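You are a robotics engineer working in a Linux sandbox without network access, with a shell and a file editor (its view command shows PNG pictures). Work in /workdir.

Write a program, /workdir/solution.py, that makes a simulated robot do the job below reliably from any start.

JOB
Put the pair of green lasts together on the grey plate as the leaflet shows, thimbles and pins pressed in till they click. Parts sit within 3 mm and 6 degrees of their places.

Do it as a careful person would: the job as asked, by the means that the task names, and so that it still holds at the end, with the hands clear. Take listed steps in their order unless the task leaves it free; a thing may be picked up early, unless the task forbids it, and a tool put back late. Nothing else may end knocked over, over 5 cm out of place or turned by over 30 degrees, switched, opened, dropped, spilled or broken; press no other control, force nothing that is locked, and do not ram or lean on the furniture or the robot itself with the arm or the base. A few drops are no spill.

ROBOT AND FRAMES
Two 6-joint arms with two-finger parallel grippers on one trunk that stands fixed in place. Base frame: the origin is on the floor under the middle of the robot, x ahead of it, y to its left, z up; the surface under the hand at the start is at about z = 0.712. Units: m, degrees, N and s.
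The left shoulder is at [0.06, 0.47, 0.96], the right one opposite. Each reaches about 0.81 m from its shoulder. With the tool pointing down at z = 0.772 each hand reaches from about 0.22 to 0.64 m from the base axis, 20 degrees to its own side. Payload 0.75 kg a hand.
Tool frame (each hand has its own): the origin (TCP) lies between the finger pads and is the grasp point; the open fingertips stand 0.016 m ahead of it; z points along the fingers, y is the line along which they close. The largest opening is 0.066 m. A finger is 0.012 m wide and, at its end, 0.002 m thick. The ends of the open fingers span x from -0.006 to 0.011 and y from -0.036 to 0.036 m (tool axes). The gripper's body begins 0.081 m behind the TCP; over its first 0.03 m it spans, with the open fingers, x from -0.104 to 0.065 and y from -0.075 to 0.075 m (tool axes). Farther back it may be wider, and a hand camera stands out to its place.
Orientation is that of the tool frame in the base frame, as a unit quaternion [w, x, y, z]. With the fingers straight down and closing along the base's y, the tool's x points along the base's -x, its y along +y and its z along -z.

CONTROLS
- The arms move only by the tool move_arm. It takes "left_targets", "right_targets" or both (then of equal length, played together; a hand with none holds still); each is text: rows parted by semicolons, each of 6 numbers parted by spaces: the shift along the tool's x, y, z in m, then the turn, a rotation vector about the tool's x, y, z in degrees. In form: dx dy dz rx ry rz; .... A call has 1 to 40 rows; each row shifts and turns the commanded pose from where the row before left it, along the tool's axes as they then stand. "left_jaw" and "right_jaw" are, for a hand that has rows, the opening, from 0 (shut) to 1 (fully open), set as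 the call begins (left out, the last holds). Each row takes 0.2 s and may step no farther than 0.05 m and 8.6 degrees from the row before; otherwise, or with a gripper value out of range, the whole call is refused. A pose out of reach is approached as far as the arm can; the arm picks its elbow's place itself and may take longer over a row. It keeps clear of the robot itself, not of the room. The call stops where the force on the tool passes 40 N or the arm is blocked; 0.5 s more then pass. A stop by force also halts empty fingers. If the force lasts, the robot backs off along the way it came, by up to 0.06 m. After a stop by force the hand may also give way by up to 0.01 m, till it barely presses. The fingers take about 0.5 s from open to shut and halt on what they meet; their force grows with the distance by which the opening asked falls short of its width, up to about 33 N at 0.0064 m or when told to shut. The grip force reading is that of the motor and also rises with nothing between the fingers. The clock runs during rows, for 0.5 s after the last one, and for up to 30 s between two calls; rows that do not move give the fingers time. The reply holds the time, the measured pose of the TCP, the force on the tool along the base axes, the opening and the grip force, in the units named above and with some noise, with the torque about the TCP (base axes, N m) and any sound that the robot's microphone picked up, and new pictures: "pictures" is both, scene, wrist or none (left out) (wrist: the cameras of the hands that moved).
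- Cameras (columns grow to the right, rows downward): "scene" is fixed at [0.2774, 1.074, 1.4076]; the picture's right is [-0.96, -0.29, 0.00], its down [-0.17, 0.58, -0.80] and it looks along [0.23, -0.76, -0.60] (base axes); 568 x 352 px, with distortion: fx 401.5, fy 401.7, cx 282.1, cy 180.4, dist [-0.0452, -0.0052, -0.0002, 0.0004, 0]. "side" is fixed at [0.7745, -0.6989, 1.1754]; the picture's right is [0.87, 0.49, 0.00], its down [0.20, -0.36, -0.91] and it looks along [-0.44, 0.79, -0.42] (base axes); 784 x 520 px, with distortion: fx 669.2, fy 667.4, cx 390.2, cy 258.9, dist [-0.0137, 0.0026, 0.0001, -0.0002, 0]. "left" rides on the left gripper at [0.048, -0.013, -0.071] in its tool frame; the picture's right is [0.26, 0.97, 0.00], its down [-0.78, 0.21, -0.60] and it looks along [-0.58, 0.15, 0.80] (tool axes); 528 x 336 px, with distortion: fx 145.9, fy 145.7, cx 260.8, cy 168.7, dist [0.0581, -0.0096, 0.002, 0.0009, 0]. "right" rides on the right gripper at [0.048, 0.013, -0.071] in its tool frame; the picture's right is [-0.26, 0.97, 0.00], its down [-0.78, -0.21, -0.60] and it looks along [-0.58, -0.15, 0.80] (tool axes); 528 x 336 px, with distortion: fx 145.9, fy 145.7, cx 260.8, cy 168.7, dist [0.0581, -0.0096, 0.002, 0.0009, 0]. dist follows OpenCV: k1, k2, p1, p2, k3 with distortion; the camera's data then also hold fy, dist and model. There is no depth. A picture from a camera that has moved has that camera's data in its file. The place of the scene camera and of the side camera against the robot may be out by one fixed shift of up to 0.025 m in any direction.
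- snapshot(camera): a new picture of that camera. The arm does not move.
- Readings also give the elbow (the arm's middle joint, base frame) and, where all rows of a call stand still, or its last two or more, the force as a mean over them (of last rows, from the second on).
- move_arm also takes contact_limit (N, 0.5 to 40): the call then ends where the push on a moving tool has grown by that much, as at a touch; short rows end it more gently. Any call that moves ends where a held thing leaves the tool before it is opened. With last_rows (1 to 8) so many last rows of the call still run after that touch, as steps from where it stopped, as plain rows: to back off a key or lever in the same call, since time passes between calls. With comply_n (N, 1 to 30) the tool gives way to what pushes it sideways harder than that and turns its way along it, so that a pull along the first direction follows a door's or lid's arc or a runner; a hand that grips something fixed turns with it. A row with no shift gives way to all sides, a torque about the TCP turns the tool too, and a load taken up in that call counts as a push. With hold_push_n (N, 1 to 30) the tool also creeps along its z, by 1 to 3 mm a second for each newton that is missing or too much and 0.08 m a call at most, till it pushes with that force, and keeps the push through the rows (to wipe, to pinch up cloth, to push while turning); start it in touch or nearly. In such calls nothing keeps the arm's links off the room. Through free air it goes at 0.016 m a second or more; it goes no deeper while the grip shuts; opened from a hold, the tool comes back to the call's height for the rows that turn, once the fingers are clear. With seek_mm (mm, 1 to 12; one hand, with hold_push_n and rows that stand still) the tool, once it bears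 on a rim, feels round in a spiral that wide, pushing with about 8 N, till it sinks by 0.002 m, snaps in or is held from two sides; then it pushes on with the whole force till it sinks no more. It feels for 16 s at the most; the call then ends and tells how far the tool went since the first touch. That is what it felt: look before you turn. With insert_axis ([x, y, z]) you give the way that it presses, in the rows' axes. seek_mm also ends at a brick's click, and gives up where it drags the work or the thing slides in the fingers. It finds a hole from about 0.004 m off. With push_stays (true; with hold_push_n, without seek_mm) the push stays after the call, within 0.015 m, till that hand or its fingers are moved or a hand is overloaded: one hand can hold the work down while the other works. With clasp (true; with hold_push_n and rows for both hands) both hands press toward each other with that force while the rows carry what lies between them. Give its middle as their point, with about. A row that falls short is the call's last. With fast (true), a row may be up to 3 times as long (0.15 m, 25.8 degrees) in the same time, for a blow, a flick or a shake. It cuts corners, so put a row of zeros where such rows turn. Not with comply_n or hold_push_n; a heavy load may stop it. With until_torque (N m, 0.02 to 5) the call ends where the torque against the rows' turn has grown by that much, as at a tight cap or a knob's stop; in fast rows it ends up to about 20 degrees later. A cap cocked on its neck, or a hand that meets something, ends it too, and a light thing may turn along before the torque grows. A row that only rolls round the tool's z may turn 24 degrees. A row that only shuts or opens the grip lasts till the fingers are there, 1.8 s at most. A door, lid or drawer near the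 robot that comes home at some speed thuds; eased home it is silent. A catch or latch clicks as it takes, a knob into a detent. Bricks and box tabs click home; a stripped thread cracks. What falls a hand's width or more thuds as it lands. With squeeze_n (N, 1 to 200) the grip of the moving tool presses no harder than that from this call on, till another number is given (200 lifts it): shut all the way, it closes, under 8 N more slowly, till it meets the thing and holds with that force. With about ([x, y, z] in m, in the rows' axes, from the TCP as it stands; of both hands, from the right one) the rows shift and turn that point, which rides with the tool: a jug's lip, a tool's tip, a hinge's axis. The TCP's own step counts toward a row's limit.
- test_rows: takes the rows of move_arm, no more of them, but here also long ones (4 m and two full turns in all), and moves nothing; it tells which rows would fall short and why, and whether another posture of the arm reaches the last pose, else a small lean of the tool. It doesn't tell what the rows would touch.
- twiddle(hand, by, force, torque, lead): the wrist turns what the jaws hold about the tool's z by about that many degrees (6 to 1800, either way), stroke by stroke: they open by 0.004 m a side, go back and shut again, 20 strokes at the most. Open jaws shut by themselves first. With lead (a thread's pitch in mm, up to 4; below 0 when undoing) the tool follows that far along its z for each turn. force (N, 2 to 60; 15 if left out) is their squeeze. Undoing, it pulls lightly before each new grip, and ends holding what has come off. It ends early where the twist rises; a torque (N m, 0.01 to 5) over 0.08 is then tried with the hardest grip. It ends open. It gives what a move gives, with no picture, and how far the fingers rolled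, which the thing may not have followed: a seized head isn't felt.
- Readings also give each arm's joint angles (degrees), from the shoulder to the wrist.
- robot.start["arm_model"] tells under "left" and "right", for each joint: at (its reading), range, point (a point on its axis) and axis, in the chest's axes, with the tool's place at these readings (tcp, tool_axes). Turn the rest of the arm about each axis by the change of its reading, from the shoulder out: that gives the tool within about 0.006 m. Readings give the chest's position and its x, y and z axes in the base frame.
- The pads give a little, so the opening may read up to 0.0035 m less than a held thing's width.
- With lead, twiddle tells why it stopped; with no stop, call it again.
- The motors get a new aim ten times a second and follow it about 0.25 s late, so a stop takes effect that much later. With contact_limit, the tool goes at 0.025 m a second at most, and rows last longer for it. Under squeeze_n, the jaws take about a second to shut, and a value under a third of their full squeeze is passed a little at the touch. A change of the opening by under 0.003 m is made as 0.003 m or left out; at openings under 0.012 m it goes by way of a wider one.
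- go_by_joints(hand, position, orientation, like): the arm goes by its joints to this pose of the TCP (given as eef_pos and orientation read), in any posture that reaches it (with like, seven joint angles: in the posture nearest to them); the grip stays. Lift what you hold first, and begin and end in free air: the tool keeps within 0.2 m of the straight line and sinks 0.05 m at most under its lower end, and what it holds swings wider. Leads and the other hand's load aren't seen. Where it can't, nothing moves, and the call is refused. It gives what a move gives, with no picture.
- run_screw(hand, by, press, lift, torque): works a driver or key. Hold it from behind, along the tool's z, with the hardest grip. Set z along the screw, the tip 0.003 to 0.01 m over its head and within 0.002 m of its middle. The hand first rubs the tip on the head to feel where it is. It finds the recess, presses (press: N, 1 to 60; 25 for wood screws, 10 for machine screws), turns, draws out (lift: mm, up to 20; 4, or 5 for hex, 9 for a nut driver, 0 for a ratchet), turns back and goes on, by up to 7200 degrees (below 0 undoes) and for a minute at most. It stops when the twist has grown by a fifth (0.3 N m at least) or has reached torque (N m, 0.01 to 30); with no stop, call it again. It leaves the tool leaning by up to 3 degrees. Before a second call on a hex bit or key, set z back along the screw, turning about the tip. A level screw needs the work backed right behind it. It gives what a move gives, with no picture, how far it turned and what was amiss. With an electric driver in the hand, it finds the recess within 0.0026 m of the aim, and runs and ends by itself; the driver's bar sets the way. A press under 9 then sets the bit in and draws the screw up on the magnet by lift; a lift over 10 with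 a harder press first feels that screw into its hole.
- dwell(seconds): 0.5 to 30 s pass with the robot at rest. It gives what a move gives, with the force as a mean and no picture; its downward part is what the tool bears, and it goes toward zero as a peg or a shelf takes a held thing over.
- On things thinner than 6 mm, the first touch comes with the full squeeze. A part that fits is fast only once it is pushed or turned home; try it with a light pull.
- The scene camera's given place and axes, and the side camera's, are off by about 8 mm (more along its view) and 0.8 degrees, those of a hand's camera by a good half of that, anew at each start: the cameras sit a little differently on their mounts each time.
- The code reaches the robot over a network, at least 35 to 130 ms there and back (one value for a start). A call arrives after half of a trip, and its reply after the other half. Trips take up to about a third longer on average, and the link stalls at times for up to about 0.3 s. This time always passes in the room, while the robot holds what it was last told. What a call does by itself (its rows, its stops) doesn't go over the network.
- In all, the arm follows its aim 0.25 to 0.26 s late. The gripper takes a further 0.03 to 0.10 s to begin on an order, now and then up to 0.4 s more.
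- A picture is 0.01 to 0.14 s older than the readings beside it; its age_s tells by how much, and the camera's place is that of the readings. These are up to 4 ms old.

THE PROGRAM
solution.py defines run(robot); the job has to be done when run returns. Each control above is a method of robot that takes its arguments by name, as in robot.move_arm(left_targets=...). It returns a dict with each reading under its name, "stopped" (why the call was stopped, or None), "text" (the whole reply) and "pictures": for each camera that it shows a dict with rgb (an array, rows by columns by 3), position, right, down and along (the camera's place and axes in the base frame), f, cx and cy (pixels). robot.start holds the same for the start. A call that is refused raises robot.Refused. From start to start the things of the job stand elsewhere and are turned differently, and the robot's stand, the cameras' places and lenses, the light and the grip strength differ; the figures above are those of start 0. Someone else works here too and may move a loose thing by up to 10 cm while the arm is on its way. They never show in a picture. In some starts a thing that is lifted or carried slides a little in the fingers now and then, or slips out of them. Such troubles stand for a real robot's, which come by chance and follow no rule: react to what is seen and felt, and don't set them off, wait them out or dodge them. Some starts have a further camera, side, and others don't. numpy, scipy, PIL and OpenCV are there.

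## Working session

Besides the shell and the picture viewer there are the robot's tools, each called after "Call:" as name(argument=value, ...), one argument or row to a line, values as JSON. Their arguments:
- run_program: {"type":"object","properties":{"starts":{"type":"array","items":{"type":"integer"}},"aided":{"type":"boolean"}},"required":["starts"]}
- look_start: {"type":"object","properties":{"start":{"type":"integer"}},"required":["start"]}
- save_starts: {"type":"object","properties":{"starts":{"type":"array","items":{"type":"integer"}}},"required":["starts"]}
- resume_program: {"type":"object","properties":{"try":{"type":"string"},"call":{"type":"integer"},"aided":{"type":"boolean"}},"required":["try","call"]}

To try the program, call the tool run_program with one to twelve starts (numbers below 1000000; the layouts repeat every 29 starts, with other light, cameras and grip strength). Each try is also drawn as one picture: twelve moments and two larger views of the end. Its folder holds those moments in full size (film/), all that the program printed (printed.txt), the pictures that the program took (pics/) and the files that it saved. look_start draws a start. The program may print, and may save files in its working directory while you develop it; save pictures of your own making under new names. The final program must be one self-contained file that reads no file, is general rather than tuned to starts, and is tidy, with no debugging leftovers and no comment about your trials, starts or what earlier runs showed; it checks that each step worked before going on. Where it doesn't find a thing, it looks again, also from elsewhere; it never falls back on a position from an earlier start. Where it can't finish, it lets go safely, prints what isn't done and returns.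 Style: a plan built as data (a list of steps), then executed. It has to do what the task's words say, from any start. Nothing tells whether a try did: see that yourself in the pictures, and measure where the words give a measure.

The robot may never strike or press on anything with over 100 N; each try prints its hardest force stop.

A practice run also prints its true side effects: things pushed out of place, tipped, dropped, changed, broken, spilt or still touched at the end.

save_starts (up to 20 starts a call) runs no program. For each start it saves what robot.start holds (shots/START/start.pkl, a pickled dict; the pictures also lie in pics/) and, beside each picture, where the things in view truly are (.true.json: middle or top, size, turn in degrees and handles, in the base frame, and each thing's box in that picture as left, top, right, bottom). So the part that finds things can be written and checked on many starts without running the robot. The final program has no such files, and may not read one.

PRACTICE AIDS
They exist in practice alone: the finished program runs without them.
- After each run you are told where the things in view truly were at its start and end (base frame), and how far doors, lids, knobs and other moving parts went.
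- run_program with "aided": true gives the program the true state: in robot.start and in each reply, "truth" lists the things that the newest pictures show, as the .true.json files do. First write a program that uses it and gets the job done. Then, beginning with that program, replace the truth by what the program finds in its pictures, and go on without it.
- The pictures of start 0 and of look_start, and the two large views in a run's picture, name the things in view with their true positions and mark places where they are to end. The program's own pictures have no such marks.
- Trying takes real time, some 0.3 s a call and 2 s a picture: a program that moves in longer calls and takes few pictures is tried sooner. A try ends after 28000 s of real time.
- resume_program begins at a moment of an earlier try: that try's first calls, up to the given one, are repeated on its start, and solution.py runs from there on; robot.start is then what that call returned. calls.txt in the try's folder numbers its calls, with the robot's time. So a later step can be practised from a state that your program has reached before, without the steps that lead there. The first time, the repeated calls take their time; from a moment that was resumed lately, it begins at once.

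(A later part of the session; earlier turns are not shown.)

```bash
cd /workdir && wc -l src/*.py dev/*.py && cat src/00_head.py src/10_geom.py src/20_models.py
```

```text
    10 src/00_head.py
   166 src/10_geom.py
    84 src/20_models.py
   257 src/30_vision.py
    60 src/35_belief.py
    97 src/40_arm.py
   221 src/45_hand.py
   133 src/50_things.py
   164 src/60_bench.py
   168 src/65_survey.py
   138 src/70_plan.py
   207 src/80_work.py
    34 src/90_run.py
   105 dev/base.py
     5 dev/build.py
    41 dev/cams.py
    47 dev/data.py
    22 dev/e1.py
    32 dev/e2.py
    26 dev/e3.py
    35 dev/e4.py
    26 dev/e5.py
     2 dev/ed.py
   193 dev/fit0.py
   101 dev/lib.py
    18 dev/lint.py
     8 dev/m1.py
    25 dev/m2.py
     7 dev/mk.py
    15 dev/mont.py
    46 dev/note.py
    14 dev/rec.py
     6 dev/s1.py
    43 dev/scan.py
     8 dev/show.py
     2 dev/state.py
     1 dev/todo.py
    36 dev/x1.py
  2603 total
"""Assembles a pair of two-part shoe lasts on their pairing plate.

The hand cameras find every part by its outline. One filter keeps the poses of all parts and the
calibration of both arms, so that each part is brought to its seat as seen in the same picture.
The job itself is the list PLAN at the end.
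"""
import contextlib
import copy
import itertools

import cv2
import numpy as np

MM = 1e-3
DEG = np.pi / 180
TABLE = 0.712
UP = np.array([0.0, 0.0, 1.0])
SIGN = {"left": 1, "right": -1}


# ---------------------------------------------------------------- poses

def turn(vector):
    """Rotation matrix of a rotation vector in radians."""
    return cv2.Rodrigues(np.array(vector, float))[0]


def about(axis, degrees):
    """Rotation matrix about the axis 'x', 'y' or 'z'."""
    return turn(np.eye(3)["xyz".index(axis)] * degrees * DEG)


def turn_vector(rotation):
    """Rotation vector of a rotation matrix, in radians."""
    skew = (rotation - rotation.T)[[2, 0, 1], [1, 2, 0]] / 2
    sine, cosine = np.linalg.norm(skew), (np.trace(rotation) - 1) / 2
    if cosine < -0.99:
        return cv2.Rodrigues(np.array(rotation))[0].ravel()
    return skew * (np.arctan2(sine, cosine) / sine if sine > 1e-12 else 1.0)


def pose(place=(0, 0, 0), rotation=np.eye(3)):
    out = np.eye(4)
    out[:3, :3], out[:3, 3] = rotation, place
    return out


def flat(x, y, yaw=0.0, z=TABLE):
    return pose((x, y, z), about("z", yaw))


def inverse(frame):
    return pose(-frame[:3, 3] @ frame[:3, :3], frame[:3, :3].T)


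def carry(frame, points):
    return np.asarray(points) @ frame[:3, :3].T + frame[:3, 3]


def shifted(frame, shift):
    return pose(frame[:3, 3] + shift, frame[:3, :3])


def nudged(frame, step):
    """The frame shifted by step[:3] and turned about its own origin by step[3:]."""
    return pose(frame[:3, 3] + step[:3], turn(step[3:]) @ frame[:3, :3])


def step_to(start, end):
    """The step that nudges one frame into another."""
    return np.r_[end[:3, 3] - start[:3, 3], turn_vector(end[:3, :3] @ start[:3, :3].T)]


def lever(arm):
    """Maps a small step about one point to the same motion about a point `arm` away."""
    out = np.eye(6)
    out[:3, 3:] = np.cross(np.eye(3), arm).T
    return out


def spread(mm, degrees, rotation=np.eye(3)):
    """Covariance of a step, from its deviations along and about the axes of `rotation`."""
    root = np.kron(np.eye(2), rotation) * np.r_[np.ones(3) * mm * MM, np.ones(3) * degrees * DEG]
    return root @ root.T


def unit(vectors):
    return vectors / (np.linalg.norm(vectors, axis=-1, keepdims=True) + 1e-15)


def heading(vector):
    return np.arctan2(vector[1], vector[0]) / DEG


def angle(a, b):
    return np.arccos(np.clip(unit(a) @ unit(b), -1, 1)) / DEG


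# ---------------------------------------------------------------- meshes

# How the colour changes across an edge, from outside to inside; "any" has no fixed sense.
CUES = {"any": (0, 0, 0), "dark": (-.33, -.34, -.33), "green": (-.7, 1, -.3), "brass": (.8, .1, -.9),
        "red": (1, -.7, -.3), "bare": (.7, -1, .3)}
CUE_COLOURS = np.array(list(CUES.values()), np.float32)


class Mesh:
    """Corner points, quadrilateral faces, and edges as (point, point, face, face, cue)."""

    def __init__(self, points, faces, edges, solid):
        self.points, self.faces, self.edges, self.solid = points, faces, edges, solid
        corners = points[faces]
        self.normals = unit(np.cross(corners[:, 2] - corners[:, 0], corners[:, 3] - corners[:, 1]))
        self.middles = corners.mean(1)
        self.triangles = np.r_[faces[solid][:, :3], faces[solid][:, [0, 2, 3]]]

    def __add__(self, other):
        p, f = len(self.points), len(self.faces)
        return Mesh(np.r_[self.points, other.points], np.r_[self.faces, other.faces + p],
                    np.r_[self.edges, other.edges + [p, p, f, f, 0]], np.r_[self.solid, other.solid])

    def moved(self, frame):
        return Mesh(carry(frame, self.points), self.faces, self.edges, self.solid)

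    def plain(self):
        """The same shape without edges to look for."""
        return Mesh(self.points, self.faces, self.edges[:0], self.solid)

    def mirrored(self):
        return Mesh(self.points * [1, -1, 1], self.faces[:, ::-1], self.edges, self.solid)


def loft(rings, cue):
    """A closed solid through anticlockwise rings of points in mm, from the bottom up."""
    rings = np.array(rings, float) * MM
    ends = np.repeat(rings[[0, -1]].mean(1, keepdims=True), rings.shape[1], 1)
    rings = np.r_[ends[:1], rings, ends[1:]]
    point = np.arange(rings.size // 3).reshape(rings.shape[:2])
    face, beside = point[:-1], np.roll(point, -1, 1)
    faces = np.stack([point[:-1], beside[:-1], beside[1:], point[1:]], -1).reshape(-1, 4)
    upright = np.stack([point[:-1], point[1:], face, np.roll(face, 1, 1)], -1)[1:-1]
    level = np.stack([point[1:-1], beside[1:-1], face[1:], face[:-1]], -1)
    edges = np.r_[upright.reshape(-1, 4), level.reshape(-1, 4)]
    edges = np.c_[edges, np.full(len(edges), list(CUES).index(cue))]
    return Mesh(rings.reshape(-1, 3), faces, edges, np.ones(len(faces), bool))


def rim(ring, cue):
    """The border of a flat patch that is seen from above only, such as the mouth of a hole."""
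    n = len(ring)
    k = np.arange(n)
    faces = np.array([np.arange(4) * n // 4, [0] * 4])
    edges = np.c_[k, (k + 1) % n, 0 * k, 0 * k + 1, 0 * k + list(CUES).index(cue)]
    return Mesh(np.array(ring) * MM, faces, edges, np.zeros(2, bool))


def circle(radius, z, at=(0, 0), n=16):
    a = np.arange(n) * 2 * np.pi / n
    radius = radius * (1 + 3.3 / n ** 2)
    return np.c_[at[0] + radius * np.cos(a), at[1] + radius * np.sin(a), np.full(n, z)]


def oblong(x0, x1, y0, y1, z):
    return np.array([[x0, y0, z], [x1, y0, z], [x1, y1, z], [x0, y1, z]], float)


def lathe(profile, cue, at=(0, 0), n=16):
    return loft([circle(radius, z, at, n) for radius, z in profile], cue)


def joined(meshes):
    return sum(meshes[1:], meshes[0])


def box(half_x, half_y, height, cue):
    return loft([oblong(-half_x, half_x, -half_y, half_y, z) for z in (0, height)], cue)


# ---------------------------------------------------------------- shapes of the parts, in mm

# Level sections of the left last: height, back, front, four sine and three cosine terms of its side.
LAST_SECTIONS = [
    (0, -56.5, 66.4, 25.4, 1.3, 3.4, -3.8, -0.4, -3.2, -3.0),
    (7, -71.5, 72.4, 27.2, 2.9, 3.1, -3.2, 0.3, -3.5, -3.4),
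    (14, -73.2, 71.1, 27.5, 3.3, 3.0, -2.3, 0.0, -3.9, -3.3),
    (21, -72.7, 63.6, 26.8, 2.7, 3.1, -2.1, 0.5, -2.9, -2.7),
    (27, -71.3, 49.6, 26.4, 1.4, 3.1, -1.0, 1.0, -1.4, -1.7),
    (32.5, -70.0, 37.1, 26.0, 0.4, 2.9, -0.1, 1.1, -0.3, -0.8),
    (39, -67.3, 24.9, 23.8, -0.1, 2.3, 0.2, 1.0, -0.1, -0.1),
    (47, -64.0, 14.8, 19.5, -0.2, 2.0, 0.1, 1.0, -0.1, -0.1),
    (55, -61.2, 8.8, 16.7, -0.2, 1.9, 0.0, 1.0, 0.0, -0.2),
    (63.2, -57.1, 3.1, 13.4, 0.1, 1.2, 0.1, 1.1, -0.1, 0.0)]
CUT, STEP, CROWN = -22.74, 32.5, 63.2
BORE, PIN_HOLE, DOWEL = (-41.0, 1.3), (-10.05, 1.3), (8.26, -4.84)
PLATE_TOP, POCKET_FLOOR, RACK_HOLES = 12.26, 10.1, (-66.6, -22.2, 22.2, 66.6)
PEGS = [(-69.87, 25.03), (-69.87, 61.42), (72.7, 18.5), (70.04, 56.1)]
# Sections of a finger: depth along the tool, its extent in x, and its extent in y beyond the jaw.
FINGER_SECTIONS = np.array([(-68, -31, 31, 8.0, 54), (-57, -29, 30, 7.3, 50), (-50, -24.6, 22.9, 6.61, 27),
                            (-12, -10.94, 14.71, 2.84, 14.26), (16.45, -0.77, 8.92, 0.15, 2.12)])


def last_section(z, back, front, *terms):
    """A ring of 40 points, of which the first 23 lie ahead of the cut."""
    cut = np.arccos((2 * CUT - back - front) / (front - back))
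    a = np.r_[np.linspace(-cut, cut, 22, endpoint=False), np.linspace(cut, 2 * np.pi - cut, 18, endpoint=False)]
    side = np.c_[np.sin(np.outer(a, [1, 2, 3, 4])), np.cos(np.outer(a, [0, 1, 2]))] @ terms
    return np.c_[(back + front) / 2 + (front - back) / 2 * np.cos(a), side, np.full(40, z)]


def body_mesh():
    rings = np.array([last_section(*section) for section in LAST_SECTIONS])
    heel = rings[5:].copy()
    heel[0] += (heel[1] - heel[0]) * 0.01
    heel[:, :23] = np.linspace(heel[:, 0], heel[:, 22], 23, axis=1)
    return (loft(np.r_[rings[:6], heel], "green") + rim(circle(6.05, CROWN, BORE), "dark") + rim(circle(3.3, STEP, PIN_HOLE), "dark")
            + lathe([(2.6, STEP), (2.6, STEP + 5.5), (1.6, STEP + 6.5)], "bare", DOWEL, 10))


def block_mesh():
    rings = [last_section(*section)[:23] for section in LAST_SECTIONS[5:]]
    return (loft(rings, "green") + rim(circle(3.55, CROWN, PIN_HOLE), "dark")).moved(pose((0, 0, -STEP * MM)))


def heel_mesh():
    a = np.linspace(90, 270, 19) * DEG
    c = np.cos(a)
    edge = np.c_[15.87 + 32.01 * c, np.sin(a) * (20.07 - 2.73 * c + 4.4 * c ** 2 - 1.84 * c ** 4)]
    studs = [lathe([(2.32, 2.2), (2.32, 11.7), (1.4, 13.1)], "any", (-0.48, y), 10) for y in (-10.23, 10.23)]
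    return joined([loft([np.c_[edge, np.full(19, z)] for z in (0, 2.2)], "any")] + studs)


def thimble_mesh():
    return lathe([(3.8, -16), (5.65, -13.5), (5.65, 13), (7.8, 13), (7.8, 16)], "any") + rim(circle(3.45, 16), "dark")


def pin_mesh():
    return lathe([(1.3, -44), (2.5, -42), (2.5, 0), (6.15, 0), (6.15, 13), (4.5, 15)], "brass", n=12)


def tie_mesh():
    pegs = [lathe([(1.5, -22), (2.7, -20), (2.7, 0)], "any", (x, 0), 10) for x in (-43.3, 43.3)]
    return joined([box(53.5, 7.75, 14, "red")] + pegs)


def rack_mesh():
    return joined([box(85.5, 14.6, 21.7, "brass")] + [rim(circle(6.55, 21.7, (x, 0)), "dark") for x in (-66.6, 66.6)])


def plate_mesh(border):
    """The plate; its border serves to find it, but is too like its shadow to measure by."""
    pegs = joined([lathe([(3.89, PLATE_TOP), (3.89, 25.94), (2.09, 30)], "brass", at, 10) for at in PEGS])
    slab = box(88, 90, PLATE_TOP, "dark") if border else box(88, 90, POCKET_FLOOR, "dark").plain()
    return slab + pegs + pegs.mirrored()


def finger_rings(opening, levels):
    """Sections of the finger on the tool's +y side at the given depths."""
    x0, x1, y0, y1 = (np.interp(levels, FINGER_SECTIONS[:, 0], column) for column in FINGER_SECTIONS.T[1:])
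    half = opening / MM / 2
    return np.array([oblong(*section) for section in zip(x0, x1, y0 + half, y1 + half, levels)])
```

```bash
cd /workdir && cat src/30_vision.py src/35_belief.py
```

```text
# ---------------------------------------------------------------- fitting meshes to pictures

class View:
    """A picture with the pose of its camera and a mask of the pixels that show the scene.

    Its `greenery` are the triangles of green things, against which other green things have no outline.
    """

    def __init__(self, picture, camera, balance=1.0):
        self.rgb = (picture["rgb"] * balance).astype(np.float32)
        self.camera = camera
        self.focus = np.array([picture["f"], picture.get("fy", picture["f"])])
        self.centre = np.array([picture["cx"], picture["cy"]])
        self.bend = picture.get("dist", [0] * 5)[:4]
        self.free = np.zeros(self.rgb.shape[:2], np.uint8)
        self.free[3:-3, 3:-3] = 1
        self.slopes, self.greenery = {}, []

    def pixels(self, points):
        local = (points - self.camera[:3, 3]) @ self.camera[:3, :3]
        xy = np.clip(local[..., :2] / np.maximum(local[..., 2:], 1e-3), -3, 3)
        x, y = xy[..., 0], xy[..., 1]
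        r = np.minimum(x * x + y * y, 5)
        k1, k2, p1, p2 = self.bend
        k = 1 + r * (k1 + k2 * r)
        bent = np.stack([x * k + 2 * p1 * x * y + p2 * (r + 2 * x * x), y * k + 2 * p2 * x * y + p1 * (r + 2 * y * y)], -1)
        return bent * self.focus + self.centre

    def sample(self, image, pixels, how=cv2.INTER_LINEAR):
        """Values of an image of this view's size at a two-dimensional array of pixels."""
        return cv2.remap(image, pixels.astype(np.float32), None, how)

    def shows(self, points):
        return self.sample(self.free, self.pixels(points)[None], cv2.INTER_NEAREST)[0] > 0

    def without(self, shapes):
        """A copy in which the given sets of points are masked out."""
        view = copy.copy(self)
        view.free, view.slopes = self.free.copy(), {}
        for points in shapes:
            if carry(inverse(self.camera), points)[:, 2].min() > 0.01:
                cv2.fillConvexPoly(view.free, cv2.convexHull(self.pixels(points).round().astype(np.int32)), 0)
        return view

    def slope(self, cue, blur):
        if (cue, blur) not in self.slopes:
            self.slopes[cue, blur] = squashed_slope(self.rgb, cue, blur, 0.12) * self.free[..., None]
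        return self.slopes[cue, blur]


def squashed_slope(rgb, cue, blur, faint):
    """Gradient of a cue, squashed so that all edges beyond a faint one count much alike."""
    smooth = cv2.GaussianBlur(rgb, (0, 0), blur)
    light = smooth.mean(2) + 25
    value = smooth @ CUE_COLOURS[cue] / light if cue > 1 else -np.log(light)
    slope = np.dstack([cv2.Sobel(value, -1, 1, 0), cv2.Sobel(value, -1, 0, 1)]) * (blur * 0.3)
    return slope / np.sqrt((slope ** 2).sum(2, keepdims=True) + faint ** 2)


def hidden(view, points, triangles):
    """Which points lie behind one of the triangles."""
    points, triangles = carry(inverse(view.camera), points), carry(inverse(view.camera), triangles)
    triangles = triangles[(triangles[..., 2] > 0.004).all(1)]
    p, t = points[:, :2] / points[:, 2:], triangles[..., :2] / triangles[..., 2:]
    low, high = t.min(1), t.max(1)
    i, j = np.nonzero((p[:, :1] >= low[:, 0]) & (p[:, :1] <= high[:, 0]) & (p[:, 1:] >= low[:, 1]) & (p[:, 1:] <= high[:, 1]))
    d = t[j] - p[i, None]
    share = d[:, [1, 2, 0], 0] * d[:, [2, 0, 1], 1] - d[:, [1, 2, 0], 1] * d[:, [2, 0, 1], 0]
    share /= share.sum(1, keepdims=True) + 1e-18
    nearness = (share / triangles[j, :, 2]).sum(1)
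    out = np.zeros(len(points), bool)
    out[i[(share >= 0).all(1) & (nearness * (points[i, 2] - 1.2 * MM) > 1)]] = True
    return out


class Outline:
    """Points along the visible edges of a mesh, with their outward directions in the picture."""

    def __init__(self, view, mesh, frame, others=()):
        eye = view.camera[:3, 3]
        facing = (mesh.normals * unit(carry(inverse(frame), eye) - mesh.middles)).sum(1) > np.where(mesh.solid, 0, 0.2)
        edges = mesh.edges[facing[mesh.edges[:, 2]] != facing[mesh.edges[:, 3]]]
        corners = carry(frame, mesh.points)
        ends = view.pixels(corners[edges[:, :2]])
        run = np.r_[0, np.cumsum(np.minimum(np.linalg.norm(ends[:, 1] - ends[:, 0], axis=1), 500) / 2.2)]
        at = np.arange(0.5, max(run[-1], 0.6))
        edge = np.clip(np.searchsorted(run, at) - 1, 0, len(edges) - 1)
        share, edges = ((at - run[edge]) / (np.diff(run)[edge] + 1e-9))[:, None], edges[edge]
        a, b = corners[edges[:, 0]], corners[edges[:, 1]]
        points = a + (b - a) * share
        inward = carry(frame, mesh.middles[np.where(facing[edges[:, 2]], edges[:, 2], edges[:, 3])]) - points
        out = unit(np.cross(points - eye, b - a))
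        out *= -np.sign((out * inward).sum(1, keepdims=True))
        seen = view.shows(points) & ((points - eye) @ view.camera[:3, 2] > 0.015)
        screens = np.concatenate([corners[mesh.triangles], *others])
        seen[seen] = ~hidden(view, (points + out * 0.4 * MM)[seen], screens)
        green = seen & (edges[:, 4] == list(CUES).index("green"))
        if view.greenery and green.any():
            seen[green] = ~hidden(view, eye + 10 * (points + out * MM - eye)[green], np.concatenate(view.greenery))
        self.edges, self.share, self.points, self.cues = edges[seen], share[seen], points[seen], edges[seen, 4]
        self.pixels = view.pixels(self.points)
        self.flow = (view.pixels(self.points[:, None] + 1e-5 * np.eye(3)) - self.pixels[:, None]) / 1e-5
        along = np.einsum("nij,ni->nj", self.flow, (b - a)[seen])
        across = unit(along[:, ::-1] * [1, -1])
        self.across = across * np.sign(np.einsum("nij,ni,nj->n", self.flow, out[seen], across))[:, None]
        arms = self.points - frame[:3, 3]
        self.flow = np.concatenate([self.flow, np.cross(arms[..., None], self.flow, axis=1)], 1)
        self.rates = np.einsum("nij,nj->ni", self.flow, self.across)

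    def peaks(self, view, reach):
        """Offsets and strengths of the colour steps within `reach` pixels across each point."""
        offsets = np.arange(-reach - 1.5, reach + 1.51, 0.5)
        lines = self.pixels[:, None] + offsets[:, None] * self.across[:, None]
        along = (self.across[:, ::-1] * [1, -1])[:, None]
        s = sum(view.sample(view.rgb, lines + k * along, cv2.INTER_CUBIC) for k in (-0.9, 0, 0.9)) / 3
        step = (s[:, :-6] + 2 * s[:, 1:-5] + s[:, 2:-4] - s[:, 4:-2] - 2 * s[:, 5:-1] - s[:, 6:]) / 4
        e = np.where(self.cues[:, None] == 0, np.sqrt((step ** 2).mean(2)), (step * CUE_COLOURS[self.cues][:, None]).sum(2))
        before, here, after = e[:, :-2], e[:, 1:-1], e[:, 2:]
        contrast = here / (s[:, 4:-4].mean(2) + 25) * view.sample(view.free, lines[:, 4:-4], cv2.INTER_NEAREST)
        peak = (here >= before) & (here > after) & (contrast > 0.02)
        place = offsets[4:-4] + 0.25 * (before - after) / np.where(peak, before - 2 * here + after, -1) * peak
        contrast = contrast * peak
        return place, contrast ** 2 / (contrast ** 2 + 0.07 ** 2) * np.sqrt(contrast / (contrast.max(1, keepdims=True) + 1e-9))


def match(place, strength, expected, blur):
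    """For each outline point the offset of its likely edge, and the trust in it."""
    weight = strength * np.exp(-0.5 * ((place - expected[:, None]) / blur) ** 2)
    total = weight.sum(1)
    return (weight * place).sum(1) / (total + 1e-9), total / (total + 0.15)


NORMAL_DRAWS = np.random.default_rng(0).standard_normal((1500, 6))


def rough_steps(view, line, doubt, count):
    """The few distinct steps within `doubt` that lay an outline best on the picture's edges."""
    pick = np.unique(np.linspace(0, len(line.cues) - 1, 160).astype(int))
    flow, cues = line.flow[pick], line.cues[pick]
    draws = NORMAL_DRAWS @ np.linalg.cholesky(doubt + 1e-14 * np.eye(6)).T
    moves = np.tensordot(draws, flow, (1, 1))
    blur = float(np.clip(np.round(moves.std(0).mean() / 3), 1, 3))
    score = -0.004 * (NORMAL_DRAWS ** 2).sum(1)
    for cue in np.unique(cues):
        k = cues == cue
        agree = -(view.sample(view.slope(cue, blur), line.pixels[pick][k] + moves[:, k]) * line.across[pick][k]).sum(2)
        score += (agree if cue else np.abs(agree)).mean(1) * np.sqrt(k.mean())
    steps = []
    for _ in range(count):
        best = score.argmax()
        steps.append(draws[best])
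        score[np.linalg.norm(moves - moves[best], axis=2).mean(1) < 1.5 * blur + 1] = -9
    return steps


class Fit:
    """A mesh laid on a picture: its pose, the doubt left in it, and the share of its edges that were found."""

    def __init__(self, view, mesh, guess, doubt, others=(), step=np.zeros(6), blurs=(2.5, 1.7, 1.2, 0.9, 0.7)):
        prior = np.linalg.inv(doubt)
        self.frame, self.doubt, self.count = guess, doubt, 0
        self.quality = self.weakest = self.worth = self.surprise = 0.0
        for blur in blurs:
            self.line = line = Outline(view, mesh, nudged(guess, step), others)
            if len(line.cues) < 12:
                return
            place, strength = line.peaks(view, np.ceil(2.5 * blur + 1))
            change = np.zeros(6)
            for _ in range(4):
                offset, trust = match(place, strength, line.rates @ change, blur)
                weighted = line.rates.T * trust * 0.4 / blur ** 2
                self.knowledge = weighted @ line.rates
                change = np.linalg.solve(self.knowledge + prior, weighted @ offset - prior @ step)
            step = step + change
        self.trust = trust
        self.frame, self.doubt = nudged(guess, step), np.linalg.inv(self.knowledge + prior)
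        self.quality, self.count, self.surprise = trust.mean(), len(trust), step @ prior @ step
        counts = np.bincount(line.cues)
        shares = np.bincount(line.cues, trust) / np.maximum(counts, 1)
        self.weakest = shares[counts >= min(12, counts.max())].min()
        self.worth = np.average(shares, weights=np.sqrt(counts)) * self.count / (self.count + 10) - 0.003 * self.surprise

    @property
    def sound(self):
        return self.worth > 0.42 and self.surprise < 30


def best_fit(view, mesh, guess, doubt, others=(), hints=()):
    """The best of the fits from a guess, from hints and from the rough matches around the guess."""
    fits = [Fit(view, mesh, guess, doubt, others, step_to(guess, start)) for start in (guess, *hints)]
    line = Outline(view, mesh, guess, others)
    if len(line.cues) >= 12:
        wobble = np.sqrt(((line.rates @ doubt) * line.rates).sum(1).mean())
        steps = rough_steps(view, line, doubt, int(np.clip(wobble, 1, 7))) if wobble > 1.2 else []
        fits += [Fit(view, mesh, guess, doubt, others, step) for step in steps]
    return max(fits, key=lambda fit: fit.worth)


# ---------------------------------------------------------------- finding things anywhere on the bench

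def plan_view(mesh, rest):
    """Points, outward directions and cues of a mesh's outline as seen from straight above."""
    blank = {"rgb": np.zeros((420, 420, 3)), "f": 1500, "cx": 210, "cy": 210}
    line = Outline(View(blank, pose(UP, about("x", 180))), mesh, rest)
    pick = np.unique(np.linspace(0, len(line.cues) - 1, 110).astype(int))
    return line.points[pick], (line.across[pick] * [1, -1]) @ [1, 1j], line.cues[pick]


class Chart:
    """The edges of several pictures, laid out on level planes over a stretch of the bench."""

    def __init__(self, views, low, high, cell):
        self.views, self.low, self.cell, self.layers = views, np.array(low), cell, {}
        self.grid = np.stack(np.meshgrid(*[np.arange(a, b, cell) for a, b in zip(low, high)], indexing="ij"), -1)

    def layer(self, cue, level):
        """Edge directions as complex numbers; their angles are doubled where the cue has no sense."""
        if (cue, level) not in self.layers:
            points = np.dstack([self.grid, np.full(self.grid.shape[:2], TABLE + level)]).astype(np.float32)
            total, weights = 0, 0
            for view in self.views:
                pixels, ray = view.pixels(points), points - view.camera[:3, 3]
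                weight = cv2.erode(view.sample(view.free, pixels, cv2.INTER_NEAREST), np.ones((5, 5))) * -unit(ray)[..., 2] ** 3
                slope = squashed_slope(view.sample(view.rgb, pixels), cue, 1.0, 0.04).view(np.complex64)[..., 0]
                slope = 1j * slope.conj()
                total, weights = total + weight * (slope if cue else slope ** 2), weights + weight
            self.layers[cue, level] = (total / np.maximum(weights, 0.15)).astype(np.complex64)
        return self.layers[cue, level]

    def candidates(self, mesh, rest, count):
        """The poses at which the outline of a resting mesh best agrees with the edges, with few edges around it."""
        points, outward, cues = plan_view(mesh, rest)
        spots = points[:, :2] @ [1, 1j] / self.cell
        border = int(np.abs(spots).max()) + 2
        keys = [(cue, round(z / (3 * self.cell)) * 3 * self.cell) for cue, z in zip(cues, points[:, 2])]
        layers = {key: np.pad(self.layer(*key), border) for key in set(keys)}
        weights = np.bincount(cues)[cues] ** -0.5
        yaws = np.linspace(0, 360, int(2.5 * border), endpoint=False)
        rows, columns = self.grid.shape[:2]
        best, best_yaw = np.full((rows, columns), -9.0), np.zeros((rows, columns))
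        for yaw in yaws:
            spin, score = np.exp(1j * yaw * DEG), np.zeros((rows, columns), np.complex64)
            for spot, out, key, weight in zip(spots * spin, outward * spin, keys, weights / weights.sum()):
                i, j = border + round(spot.real), border + round(spot.imag)
                score += layers[key][i:i + rows, j:j + columns] * np.complex64(weight * (-out if key[0] else out ** 2).conjugate())
            best_yaw[score.real > best] = yaw
            best = np.maximum(best, score.real)
        ring = np.abs(np.hypot(*np.mgrid[-border - 10:border + 11, -border - 10:border + 11]) - border - 5) < 4
        best -= 0.5 * cv2.filter2D(np.abs(self.layer(0, 0.0)), -1, ring / ring.sum())
        found = []
        for _ in range(count):
            i, j = np.unravel_index(best.argmax(), best.shape)
            found.append((float(best[i, j]), flat(*self.grid[i, j], best_yaw[i, j]) @ rest))
            best[np.linalg.norm(self.grid - self.grid[i, j], axis=2) < 22 * MM] = -9
        return found


# ---------------------------------------------------------------- what is believed, and how firmly

class Belief:
    """The joint doubt of all estimates, kept as in an extended Kalman filter."""

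    def __init__(self):
        self.estimates, self.doubt = [], np.zeros((0, 0))

    def rates(self, terms):
        """One matrix from pairs of an estimate and its effect on what is observed."""
        out = np.zeros((6, len(self.doubt)))
        for estimate, effect in terms:
            out[:, estimate.slot] += effect
        return out

    def learn(self, rates, before, step, after):
        """Takes in an observation that moved by `step` while its doubt shrank from `before` to `after`."""
        gain = self.doubt @ rates.T @ np.linalg.inv(before)
        self.doubt = self.doubt - gain @ (before - after) @ gain.T
        self.doubt = (self.doubt + self.doubt.T) / 2
        for estimate in self.estimates:
            change = gain[estimate.slot] @ step
            estimate.value = nudged(estimate.value, change) if estimate.value.ndim == 2 else estimate.value + change


class Estimate:
    """Six uncertain numbers: a pose, or one number for each joint."""

    def __init__(self, belief, value, doubt):
        self.belief, self.slot = belief, slice(len(belief.doubt), len(belief.doubt) + 6)
        belief.estimates.append(self)
        belief.doubt = np.pad(belief.doubt, (0, 6))
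        self.reset(value, doubt)

    def reset(self, value, doubt):
        self.value = value
        self.loosen(doubt, 0)

    def loosen(self, doubt, keep=1.0):
        """Adds fresh doubt, keeping only a share of the old."""
        self.belief.doubt[self.slot] *= keep
        self.belief.doubt[:, self.slot] *= keep
        self.belief.doubt[self.slot, self.slot] += doubt

    def observe(self, frame, noise):
        """Takes in that the pose is about the given one."""
        rates = self.belief.rates([(self, np.eye(6))])
        self.belief.learn(rates, self.doubt + noise, step_to(self.value, frame), np.zeros((6, 6)))

    def recast(self, value, terms):
        """Takes a new value whose error is a sum of effects of the present estimates."""
        change = np.eye(len(self.belief.doubt))
        change[self.slot] = self.belief.rates(terms)
        self.belief.doubt, self.value = change @ self.belief.doubt @ change.T, value

    @property
    def doubt(self):
        return self.belief.doubt[self.slot, self.slot]
```

```bash
cd /workdir && cat src/40_arm.py src/45_hand.py
```

```text
# ---------------------------------------------------------------- arm geometry

JOINT_LOW = np.array([-175, -104, 2, -175, -105, -175])
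JOINT_HIGH = np.array([175, 70, 178, 175, 126, 175])
LINKS = np.array([[0, 0, 0], [0.0595, 0, 0.3], [0, 0, 0.2], [0, 0, 0.1], [0, 0, 0], [0, 0, 0.1998]])
LINK_MASSES = np.array([0, 0.8, 0.32, 0.42, 0.1, 0.85])
LINK_CENTRES = np.array([[0, 0, 0], [0.02, 0, 0.23], [0, 0, 0.1], [0, 0, 0.05], [0, 0, 0.045], [-0.012, 0, 0.1]])
FINGERTIP = np.array([4.1, 0, 16.45]) * MM


def shoulder(side):
    return np.array([0.06, 0.47 * SIGN[side], 0.96])


def chain(side, joints):
    """Tool pose, its Jacobian per degree, and the joints' gravity torques."""
    rotation, place = np.eye(3), shoulder(side)
    axes, pivots, centres = np.zeros((3, 6, 3))
    for k, axis in enumerate("zyyzyz"):
        rotation = rotation @ about(axis, joints[k])
        axes[k], pivots[k], centres[k] = rotation[:, "xyz".index(axis)], place, place + rotation @ LINK_CENTRES[k]
        place = place + rotation @ LINKS[k]
    masses = np.cumsum(LINK_MASSES[::-1])[::-1, None]
    moments = np.cumsum((LINK_MASSES[:, None] * centres)[::-1], 0)[::-1] - masses * pivots
    torques = 9.81 * (axes[:, 1] * moments[:, 0] - axes[:, 0] * moments[:, 1])
    return pose(place, rotation), np.c_[np.cross(axes, place - pivots), axes].T * DEG, torques


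def joints_for(side, tool, margin=2.0):
    """The elbow-up joint angles for a tool pose, or None if it is out of reach."""
    wrist = tool[:3, 3] - tool[:3, 2] * LINKS[5, 2] - shoulder(side)
    upper, fore, kink = np.linalg.norm(LINKS[1]), 0.3, np.arctan2(LINKS[1, 0], LINKS[1, 2])
    cosine = (wrist @ wrist - upper ** 2 - fore ** 2) / (2 * upper * fore)
    if abs(cosine) > np.cos((12 + margin) * DEG):
        return None
    bend = np.arccos(cosine)
    lift = np.arctan2(np.hypot(*wrist[:2]), wrist[2]) - np.arctan2(fore * np.sin(bend), upper + fore * cosine) - kink
    hand = (about("z", heading(wrist)) @ about("y", (lift + bend + kink) / DEG)).T @ tool[:3, :3]
    joints = np.array([heading(wrist), lift / DEG, (bend + kink) / DEG, heading(hand[:, 2]),
                       np.arccos(np.clip(hand[2, 2], -1, 1)) / DEG, heading(hand[2] * [-1, 1, 1])])
    if (joints < JOINT_LOW + margin).any() or (joints > JOINT_HIGH - margin).any() or joints[4] < 8 + margin:
        return None
    return joints


MISS_WEIGHTS = np.r_[1, 1, 0.6, [0.03] * 3]
SAFE_LOW, SAFE_HIGH = np.array([-173, -102, 24, -173, 9, -173]), JOINT_HIGH - 1


def levers(side, angles, point):
    """How each joint moves a point given in the tool's frame, weighted as a miss is."""
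    tool, jacobian, _ = chain(side, angles)
    return lever(tool[:3, :3] @ point) @ jacobian * MISS_WEIGHTS[:, None]


def resolve(side, angles, miss, point, still=()):
    """The change of the joints that best makes up a miss, without the `still` ones and within their limits."""
    effect, damping = levers(side, angles, point), np.full(6, 0.15 * MM)
    damping[list(still)] = 1
    for _ in range(3):
        change = np.linalg.solve(effect.T @ effect + np.diag(damping ** 2), effect.T @ (miss * MISS_WEIGHTS))
        damping[np.where(change > 0, angles + change > SAFE_HIGH, angles + change < SAFE_LOW)] = 1
    return change


def line(side, angles, tool, stride):
    """Joint angles along a straight line to a pose; at the end of a joint's range the tool's turn gives way."""
    start, end = (frame @ pose(FINGERTIP) for frame in (chain(side, angles)[0], tool))
    whole, path = step_to(start, end), []
    for share in np.linspace(0, 1, int(np.linalg.norm(whole * [1, 1, 1, 0.1, 0.1, 0.1]) / stride) + 2)[1:]:
        for _ in range(4):
            miss = step_to(chain(side, angles)[0] @ pose(FINGERTIP), nudged(start, whole * share))
            change = resolve(side, angles, miss, FINGERTIP)
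            angles = angles + change / max(np.abs(change).max() / 4, 1)
        path.append(angles)
    return path


def read_joints(reply, side):
    """Joint angles in one sense for both arms, sharpened by the finer reading of the tool's pose."""
    joints = np.delete(reply[side + "_joint angles"], 2) * np.where([1, 0, 0, 1, 0, 1], -SIGN[side], 1)
    tool, jacobian, _ = chain(side, joints)
    weights = 1 / np.r_[[0.1 * MM] * 3, [0.04 * DEG] * 3]
    misfit = step_to(tool, read_tool(reply, side)) * weights
    return joints + np.linalg.lstsq(np.r_[jacobian * weights[:, None], np.eye(6) / 0.03], np.r_[misfit, np.zeros(6)], rcond=None)[0]


def read_tool(reply, side):
    w, *vector = reply[side + "_orientation"]
    return pose(reply[side + "_eef_pos"], turn(unit(np.array(vector)) * 2 * np.arctan2(np.linalg.norm(vector), w)))


def read_camera(picture):
    left, _, right = np.linalg.svd(np.array([picture["right"], picture["down"], picture["along"]]).T)
    return pose(picture["position"], left @ right)


# ---------------------------------------------------------------- the hand's shape

WIDEST = 0.066
HAND_BOXES = [((-22, 36), (-75, 75), (-110, -81)), ((-111, -60), (-22, 22), (-135, -95)),
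              ((44, 66), (-25, 25), (-90, -70)), ((-50, 50), (-45, 45), (-170, -125))]
WRIST = unit(NORMAL_DRAWS[:250, :3]) * 0.06 - LINKS[5]
HAND_BODY = np.concatenate([np.stack(np.meshgrid(*[np.linspace(a, b, (b - a) // 13 + 2) for a, b in spans]), -1).reshape(-1, 3) * MM
                            for spans in HAND_BOXES] + [WRIST])


def hand_points(opening):
    """Points all over the hand, in the tool's frame."""
    rings = finger_rings(opening, [16.45, 13, 9, 4, -2, -10, -19, -29, -40, -50, -57, -68])
    finger = np.linspace(rings, np.roll(rings, 1, 1), 3, endpoint=False).reshape(-1, 3) * MM
    return np.r_[finger, finger * [1, -1, 1], HAND_BODY]


def fingers_mesh(opening):
    """Both fingers, with only those edges that are straight on the real ones."""
    finger = loft(finger_rings(opening, [-48, -12, 16.45]), "dark")
    x, _, z = finger.points[finger.edges[:, :2]].mean(1).T / MM
    finger.edges = finger.edges[(z > -47) & ((z > -11) | (x < 0))]
    return finger + finger.mirrored()


def mask_fingers(view, tool, opening):
    rings = finger_rings(opening, np.linspace(-68, 16.45, 26)) * MM
    covered = np.zeros_like(view.free)
    for sign in (1, -1):
        pixels = view.pixels(carry(tool, rings * [1, sign, 1])).round().astype(np.int32)
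        for near, far in zip(pixels, pixels[1:]):
            cv2.fillConvexPoly(covered, cv2.convexHull(np.r_[near, far]), 1)
    covered[int(0.8 * len(covered)):] = 1
    view.free[cv2.dilate(covered, np.ones((5, 5))) > 0] = 0
    view.slopes.clear()


# ---------------------------------------------------------------- moving an arm

OFFSET_DOUBT = np.diag([1.5, 1.5, 1.5, 2.0, 2.0, 2.0]) ** 2
SLACK_DOUBT = np.diag([0.1, 0.12, 0.15, 0.2, 0.2, 0.2]) ** 2
# How far a joint's aim runs ahead of the joint, going up and going down: degrees, and degrees per N m of load.
LAG = np.array([[0.14, 0.25, 0.15, 0.08, 0.17, 0.1], [-0.19, -0.65, -0.7, -0.03, -0.25, -0.17]])
LAG_PER_LOAD = np.array([[0, -0.065, 0, 0, -0.3, 0], [0, -0.245, 0, 0, -0.3, 0]])
STIFFNESS, LIGHT_TOUCH = 950.0, 3.5


class Setback(Exception):
    """Something did not go as planned."""


def require(condition, complaint):
    if not condition:
        raise Setback(complaint)


class Arm:
    """One arm, with its calibration; all poses are those of the true tool, not of its readings."""

    def __init__(self, robot, side, belief):
        self.robot, self.side, self.held, self.grasp = robot, side, None, None
        self.joints = self.aim = read_joints(robot.start, side)
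        self.offsets = Estimate(belief, np.zeros(6), OFFSET_DOUBT)
        self.slack = Estimate(belief, np.zeros(6), SLACK_DOUBT)
        mount = inverse(read_tool(robot.start, side)) @ read_camera(robot.start["pictures"][side])
        self.mount = Estimate(belief, mount, spread(4, 0.4))
        self.extra_lag, self.push, self.snaps, self.tints = np.zeros((2, 6)), 0.0, 0, []
        self.home = pose((0.27, 0.36 * SIGN[side], 1.0), about("y", 180))
        self.read(robot.start)

    @property
    def angles(self):
        return self.joints + self.offsets.value + self.slack.value

    @property
    def tool(self):
        return chain(self.side, self.angles)[0]

    @property
    def camera(self):
        return self.tool @ self.mount.value

    def effects(self, point):
        """How errors in the joints move a point that rides with the tool."""
        tool, jacobian, _ = chain(self.side, self.angles)
        return [(estimate, lever(point - tool[:3, 3]) @ jacobian) for estimate in (self.offsets, self.slack)]

    def read(self, reply):
        joints = read_joints(reply, self.side)
        keep = np.exp(-np.abs(joints - self.joints).sum() / 150)
        self.slack.value = self.slack.value * keep
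        self.slack.loosen(SLACK_DOUBT * (1 - keep ** 2), keep)
        self.joints, self.opening, self.reply = joints, reply[self.side + "_opening"], reply
        self.snaps += any(word in str(reply.get("heard")) for word in ("snap", "click"))

    def picture(self):
        self.send([], still=1, pictures="wrist")
        picture = self.reply["pictures"][self.side]
        pixels = picture["rgb"][:120:3, ::3].reshape(-1, 3).astype(float)
        pixels = pixels[(pixels.max(1) < 250) & (np.ptp(pixels, axis=1) < 0.3 * pixels.max(1))]
        if len(pixels) > 100 and len(self.tints) < 12:
            self.tints.append(np.median(pixels[pixels.sum(1) >= np.median(pixels.sum(1))], 0))
        tint = np.mean(self.tints or [np.ones(3)], 0)
        return View(picture, self.camera, tint.mean() / tint)

    def lags(self, joints):
        return LAG + LAG_PER_LOAD * chain(self.side, joints)[2] + self.extra_lag

    def send(self, aims, opening=None, still=0, **options):
        """Commands the arm through a list of joint aims."""
        poses, last = [chain(self.side, self.aim)[0]], self.aim
        for aim in aims:
            change = step_to(poses[-1], chain(self.side, aim)[0])
            count = max(np.linalg.norm(change[:3]) / 0.035, np.linalg.norm(change[3:]) / DEG / 7, np.abs(aim - last).max() / 7)
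            poses += [chain(self.side, between)[0] for between in np.linspace(last, aim, int(count) + 2)[1:]]
            last = aim
        steps = [inverse(a) @ b for a, b in zip(poses, poses[1:])] + [np.eye(4)] * still
        rows = [" ".join(f"{v:.7f}" for v in np.r_[step[:3, 3], turn_vector(step[:3, :3]) / DEG]) for step in steps]
        if opening is not None:
            options[self.side + "_jaw"] = float(np.clip(opening / WIDEST, 0, 1))
        for first in range(0, len(rows), 40):
            self.read(self.robot.move_arm(**{self.side + "_targets": "; ".join(rows[first:first + 40])}, **options))
            if self.reply["stopped"]:
                self.aim, self.push = self.joints, 0.0
                raise Setback(f"the {self.side} arm was stopped: {self.reply['stopped']}")
        self.aim = last
        require("leant on" not in self.reply["text"] or not aims, f"the {self.side} arm has touched something")

    def follow(self, path, opening=None, push=0.0):
        """Moves through true joint angles, each joint's aim leading it by what its friction takes, and by a push."""
        aims, start = [], self.joints
        here, lead, way, self.push = start, self.aim - start - self.push, np.zeros(6), push
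        for angles in path:
            goal = angles - self.angles + start
            way = np.where(np.abs(goal - here) > 0.05, np.sign(goal - here), 0)
            rising, falling = self.lags(goal)
            usual = np.where(way > 0, rising, falling)
            usual = np.where((lead - usual) * way > 0, (lead + usual) / 2, usual) if len(path) == 1 else usual
            wanted = np.where(way == 0, lead, usual)
            if np.abs(wanted - lead).max() > 0.6:
                aims.append(here + wanted + push)
            aims.append(goal + wanted + push)
            here, lead = goal, wanted
        self.send(aims, opening, still=int(np.abs(here - start).max() > 3))
        return way

    def step(self, miss, point):
        """Makes a small move through free air, and learns the joints' friction from it.

        Shoulder and elbow are spared where turning them back would spoil more than it mends.
        """
        start, effect = self.joints, levers(self.side, self.angles, point)
        rising, falling = self.lags(start) - (self.aim - start - self.push)

        def harm(change):
            risk = 0.22 * np.where(change > 0, rising, falling) * (np.abs(change) > 0.05) * np.linalg.norm(effect, axis=0)
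            return np.linalg.norm(np.r_[effect @ change - miss * MISS_WEIGHTS, risk])

        change = min((resolve(self.side, self.angles, miss, point, still) for still in ((), (1,), (2,), (1, 2))), key=harm)
        way = self.follow([self.angles + change])
        surplus = self.aim - self.joints - self.lags(self.joints)
        self.extra_lag += 0.15 * np.clip(surplus, -0.6, 0.6) * [way > 0, way < 0] * (np.abs(self.joints - start) > 0.03)

    def miss(self, tool, point=np.zeros(3)):
        """The step that a point of the tool still has to make to a pose."""
        return step_to(self.tool @ pose(point), tool @ pose(point))

    def settle(self, tool, point, across, along, tries):
        for _ in range(tries):
            miss = self.miss(tool, point)
            if np.hypot(*miss[:2]) < across and abs(miss[2]) < along and np.linalg.norm(miss[3:]) < 1.5 * DEG:
                break
            self.step(miss, point)

    def glide(self, tool, point, force, guided=0.0, stride=2.4 * MM):
        """Goes up or down to a pose in short steps, and returns how far from it it was held up.

        It stops at a light touch, but over the last `guided` of the way it pushes with up to `force`. A snap ends it.
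        """
        way, snaps, push, idle = np.sign(self.miss(tool, point)[2]), self.snaps, 0.0, 0.0
        for _ in range(70):
            miss = self.miss(tool, point)
            left, length = miss[2] * way, np.clip(miss[2] * way, 1.2 * MM, stride)
            if left < 0.6 * MM or self.snaps > snaps:
                break
            upright = resolve(self.side, self.angles, np.r_[UP * way * length, 0, 0, 0], point)
            sideways = resolve(self.side, self.angles, miss * [1, 1, 0, 1, 1, 1] * (0.6 if left < guided else 1), point)
            # The shoulder must not turn back, or its friction would take up the push.
            share = 0.6 / max(-sideways[1] / upright[1], 0.6)
            lifts = chain(self.side, self.angles)[1][2]
            self.follow([self.angles + upright + share * sideways], push=way * push * lifts / (lifts @ lifts))
            lost = length - (left - self.miss(tool, point)[2] * way)
            load, felt = (push - idle + lost) * STIFFNESS, -way * self.reply[self.side + "_ft_force"][2] - 2
            if lost > 0.7 * length and max(min(load, felt), load - 7) > (force if left < guided else LIGHT_TOUCH):
                break
            push = max(push + np.clip(lost - 0.3 * length, -5 * MM, 2 * MM), 0)
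            idle = push if lost < 0.5 * length and left > guided else idle
        return max(self.miss(tool, point)[2] * way, 0)

    def go_straight(self, tool):
        self.follow(line(self.side, self.angles, tool, 0.008))

    def approach(self, tool, point):
        """Lines up above a pose and goes down to it."""
        self.settle(shifted(tool, -UP * self.miss(tool, point)[2]), point, 1.5 * MM, 3 * MM, 3)
        self.go_straight(tool)

    def rise(self, height):
        self.go_straight(shifted(self.tool, UP * height))

    def grip(self, opening):
        self.send([], opening, still=3)

    def go_home(self):
        """Goes to the resting pose by the joints, which also makes the aim exactly known."""
        self.aim = joints_for(self.side, self.home)
        like = np.insert(self.aim * np.where([1, 0, 0, 1, 0, 1], -SIGN[self.side], 1), 2, 0)
        self.read(self.robot.go_by_joints(hand=self.side, position=self.home[:3, 3].tolist(), orientation=[0, 0, 1, 0],
                                          like=like.tolist()))
```

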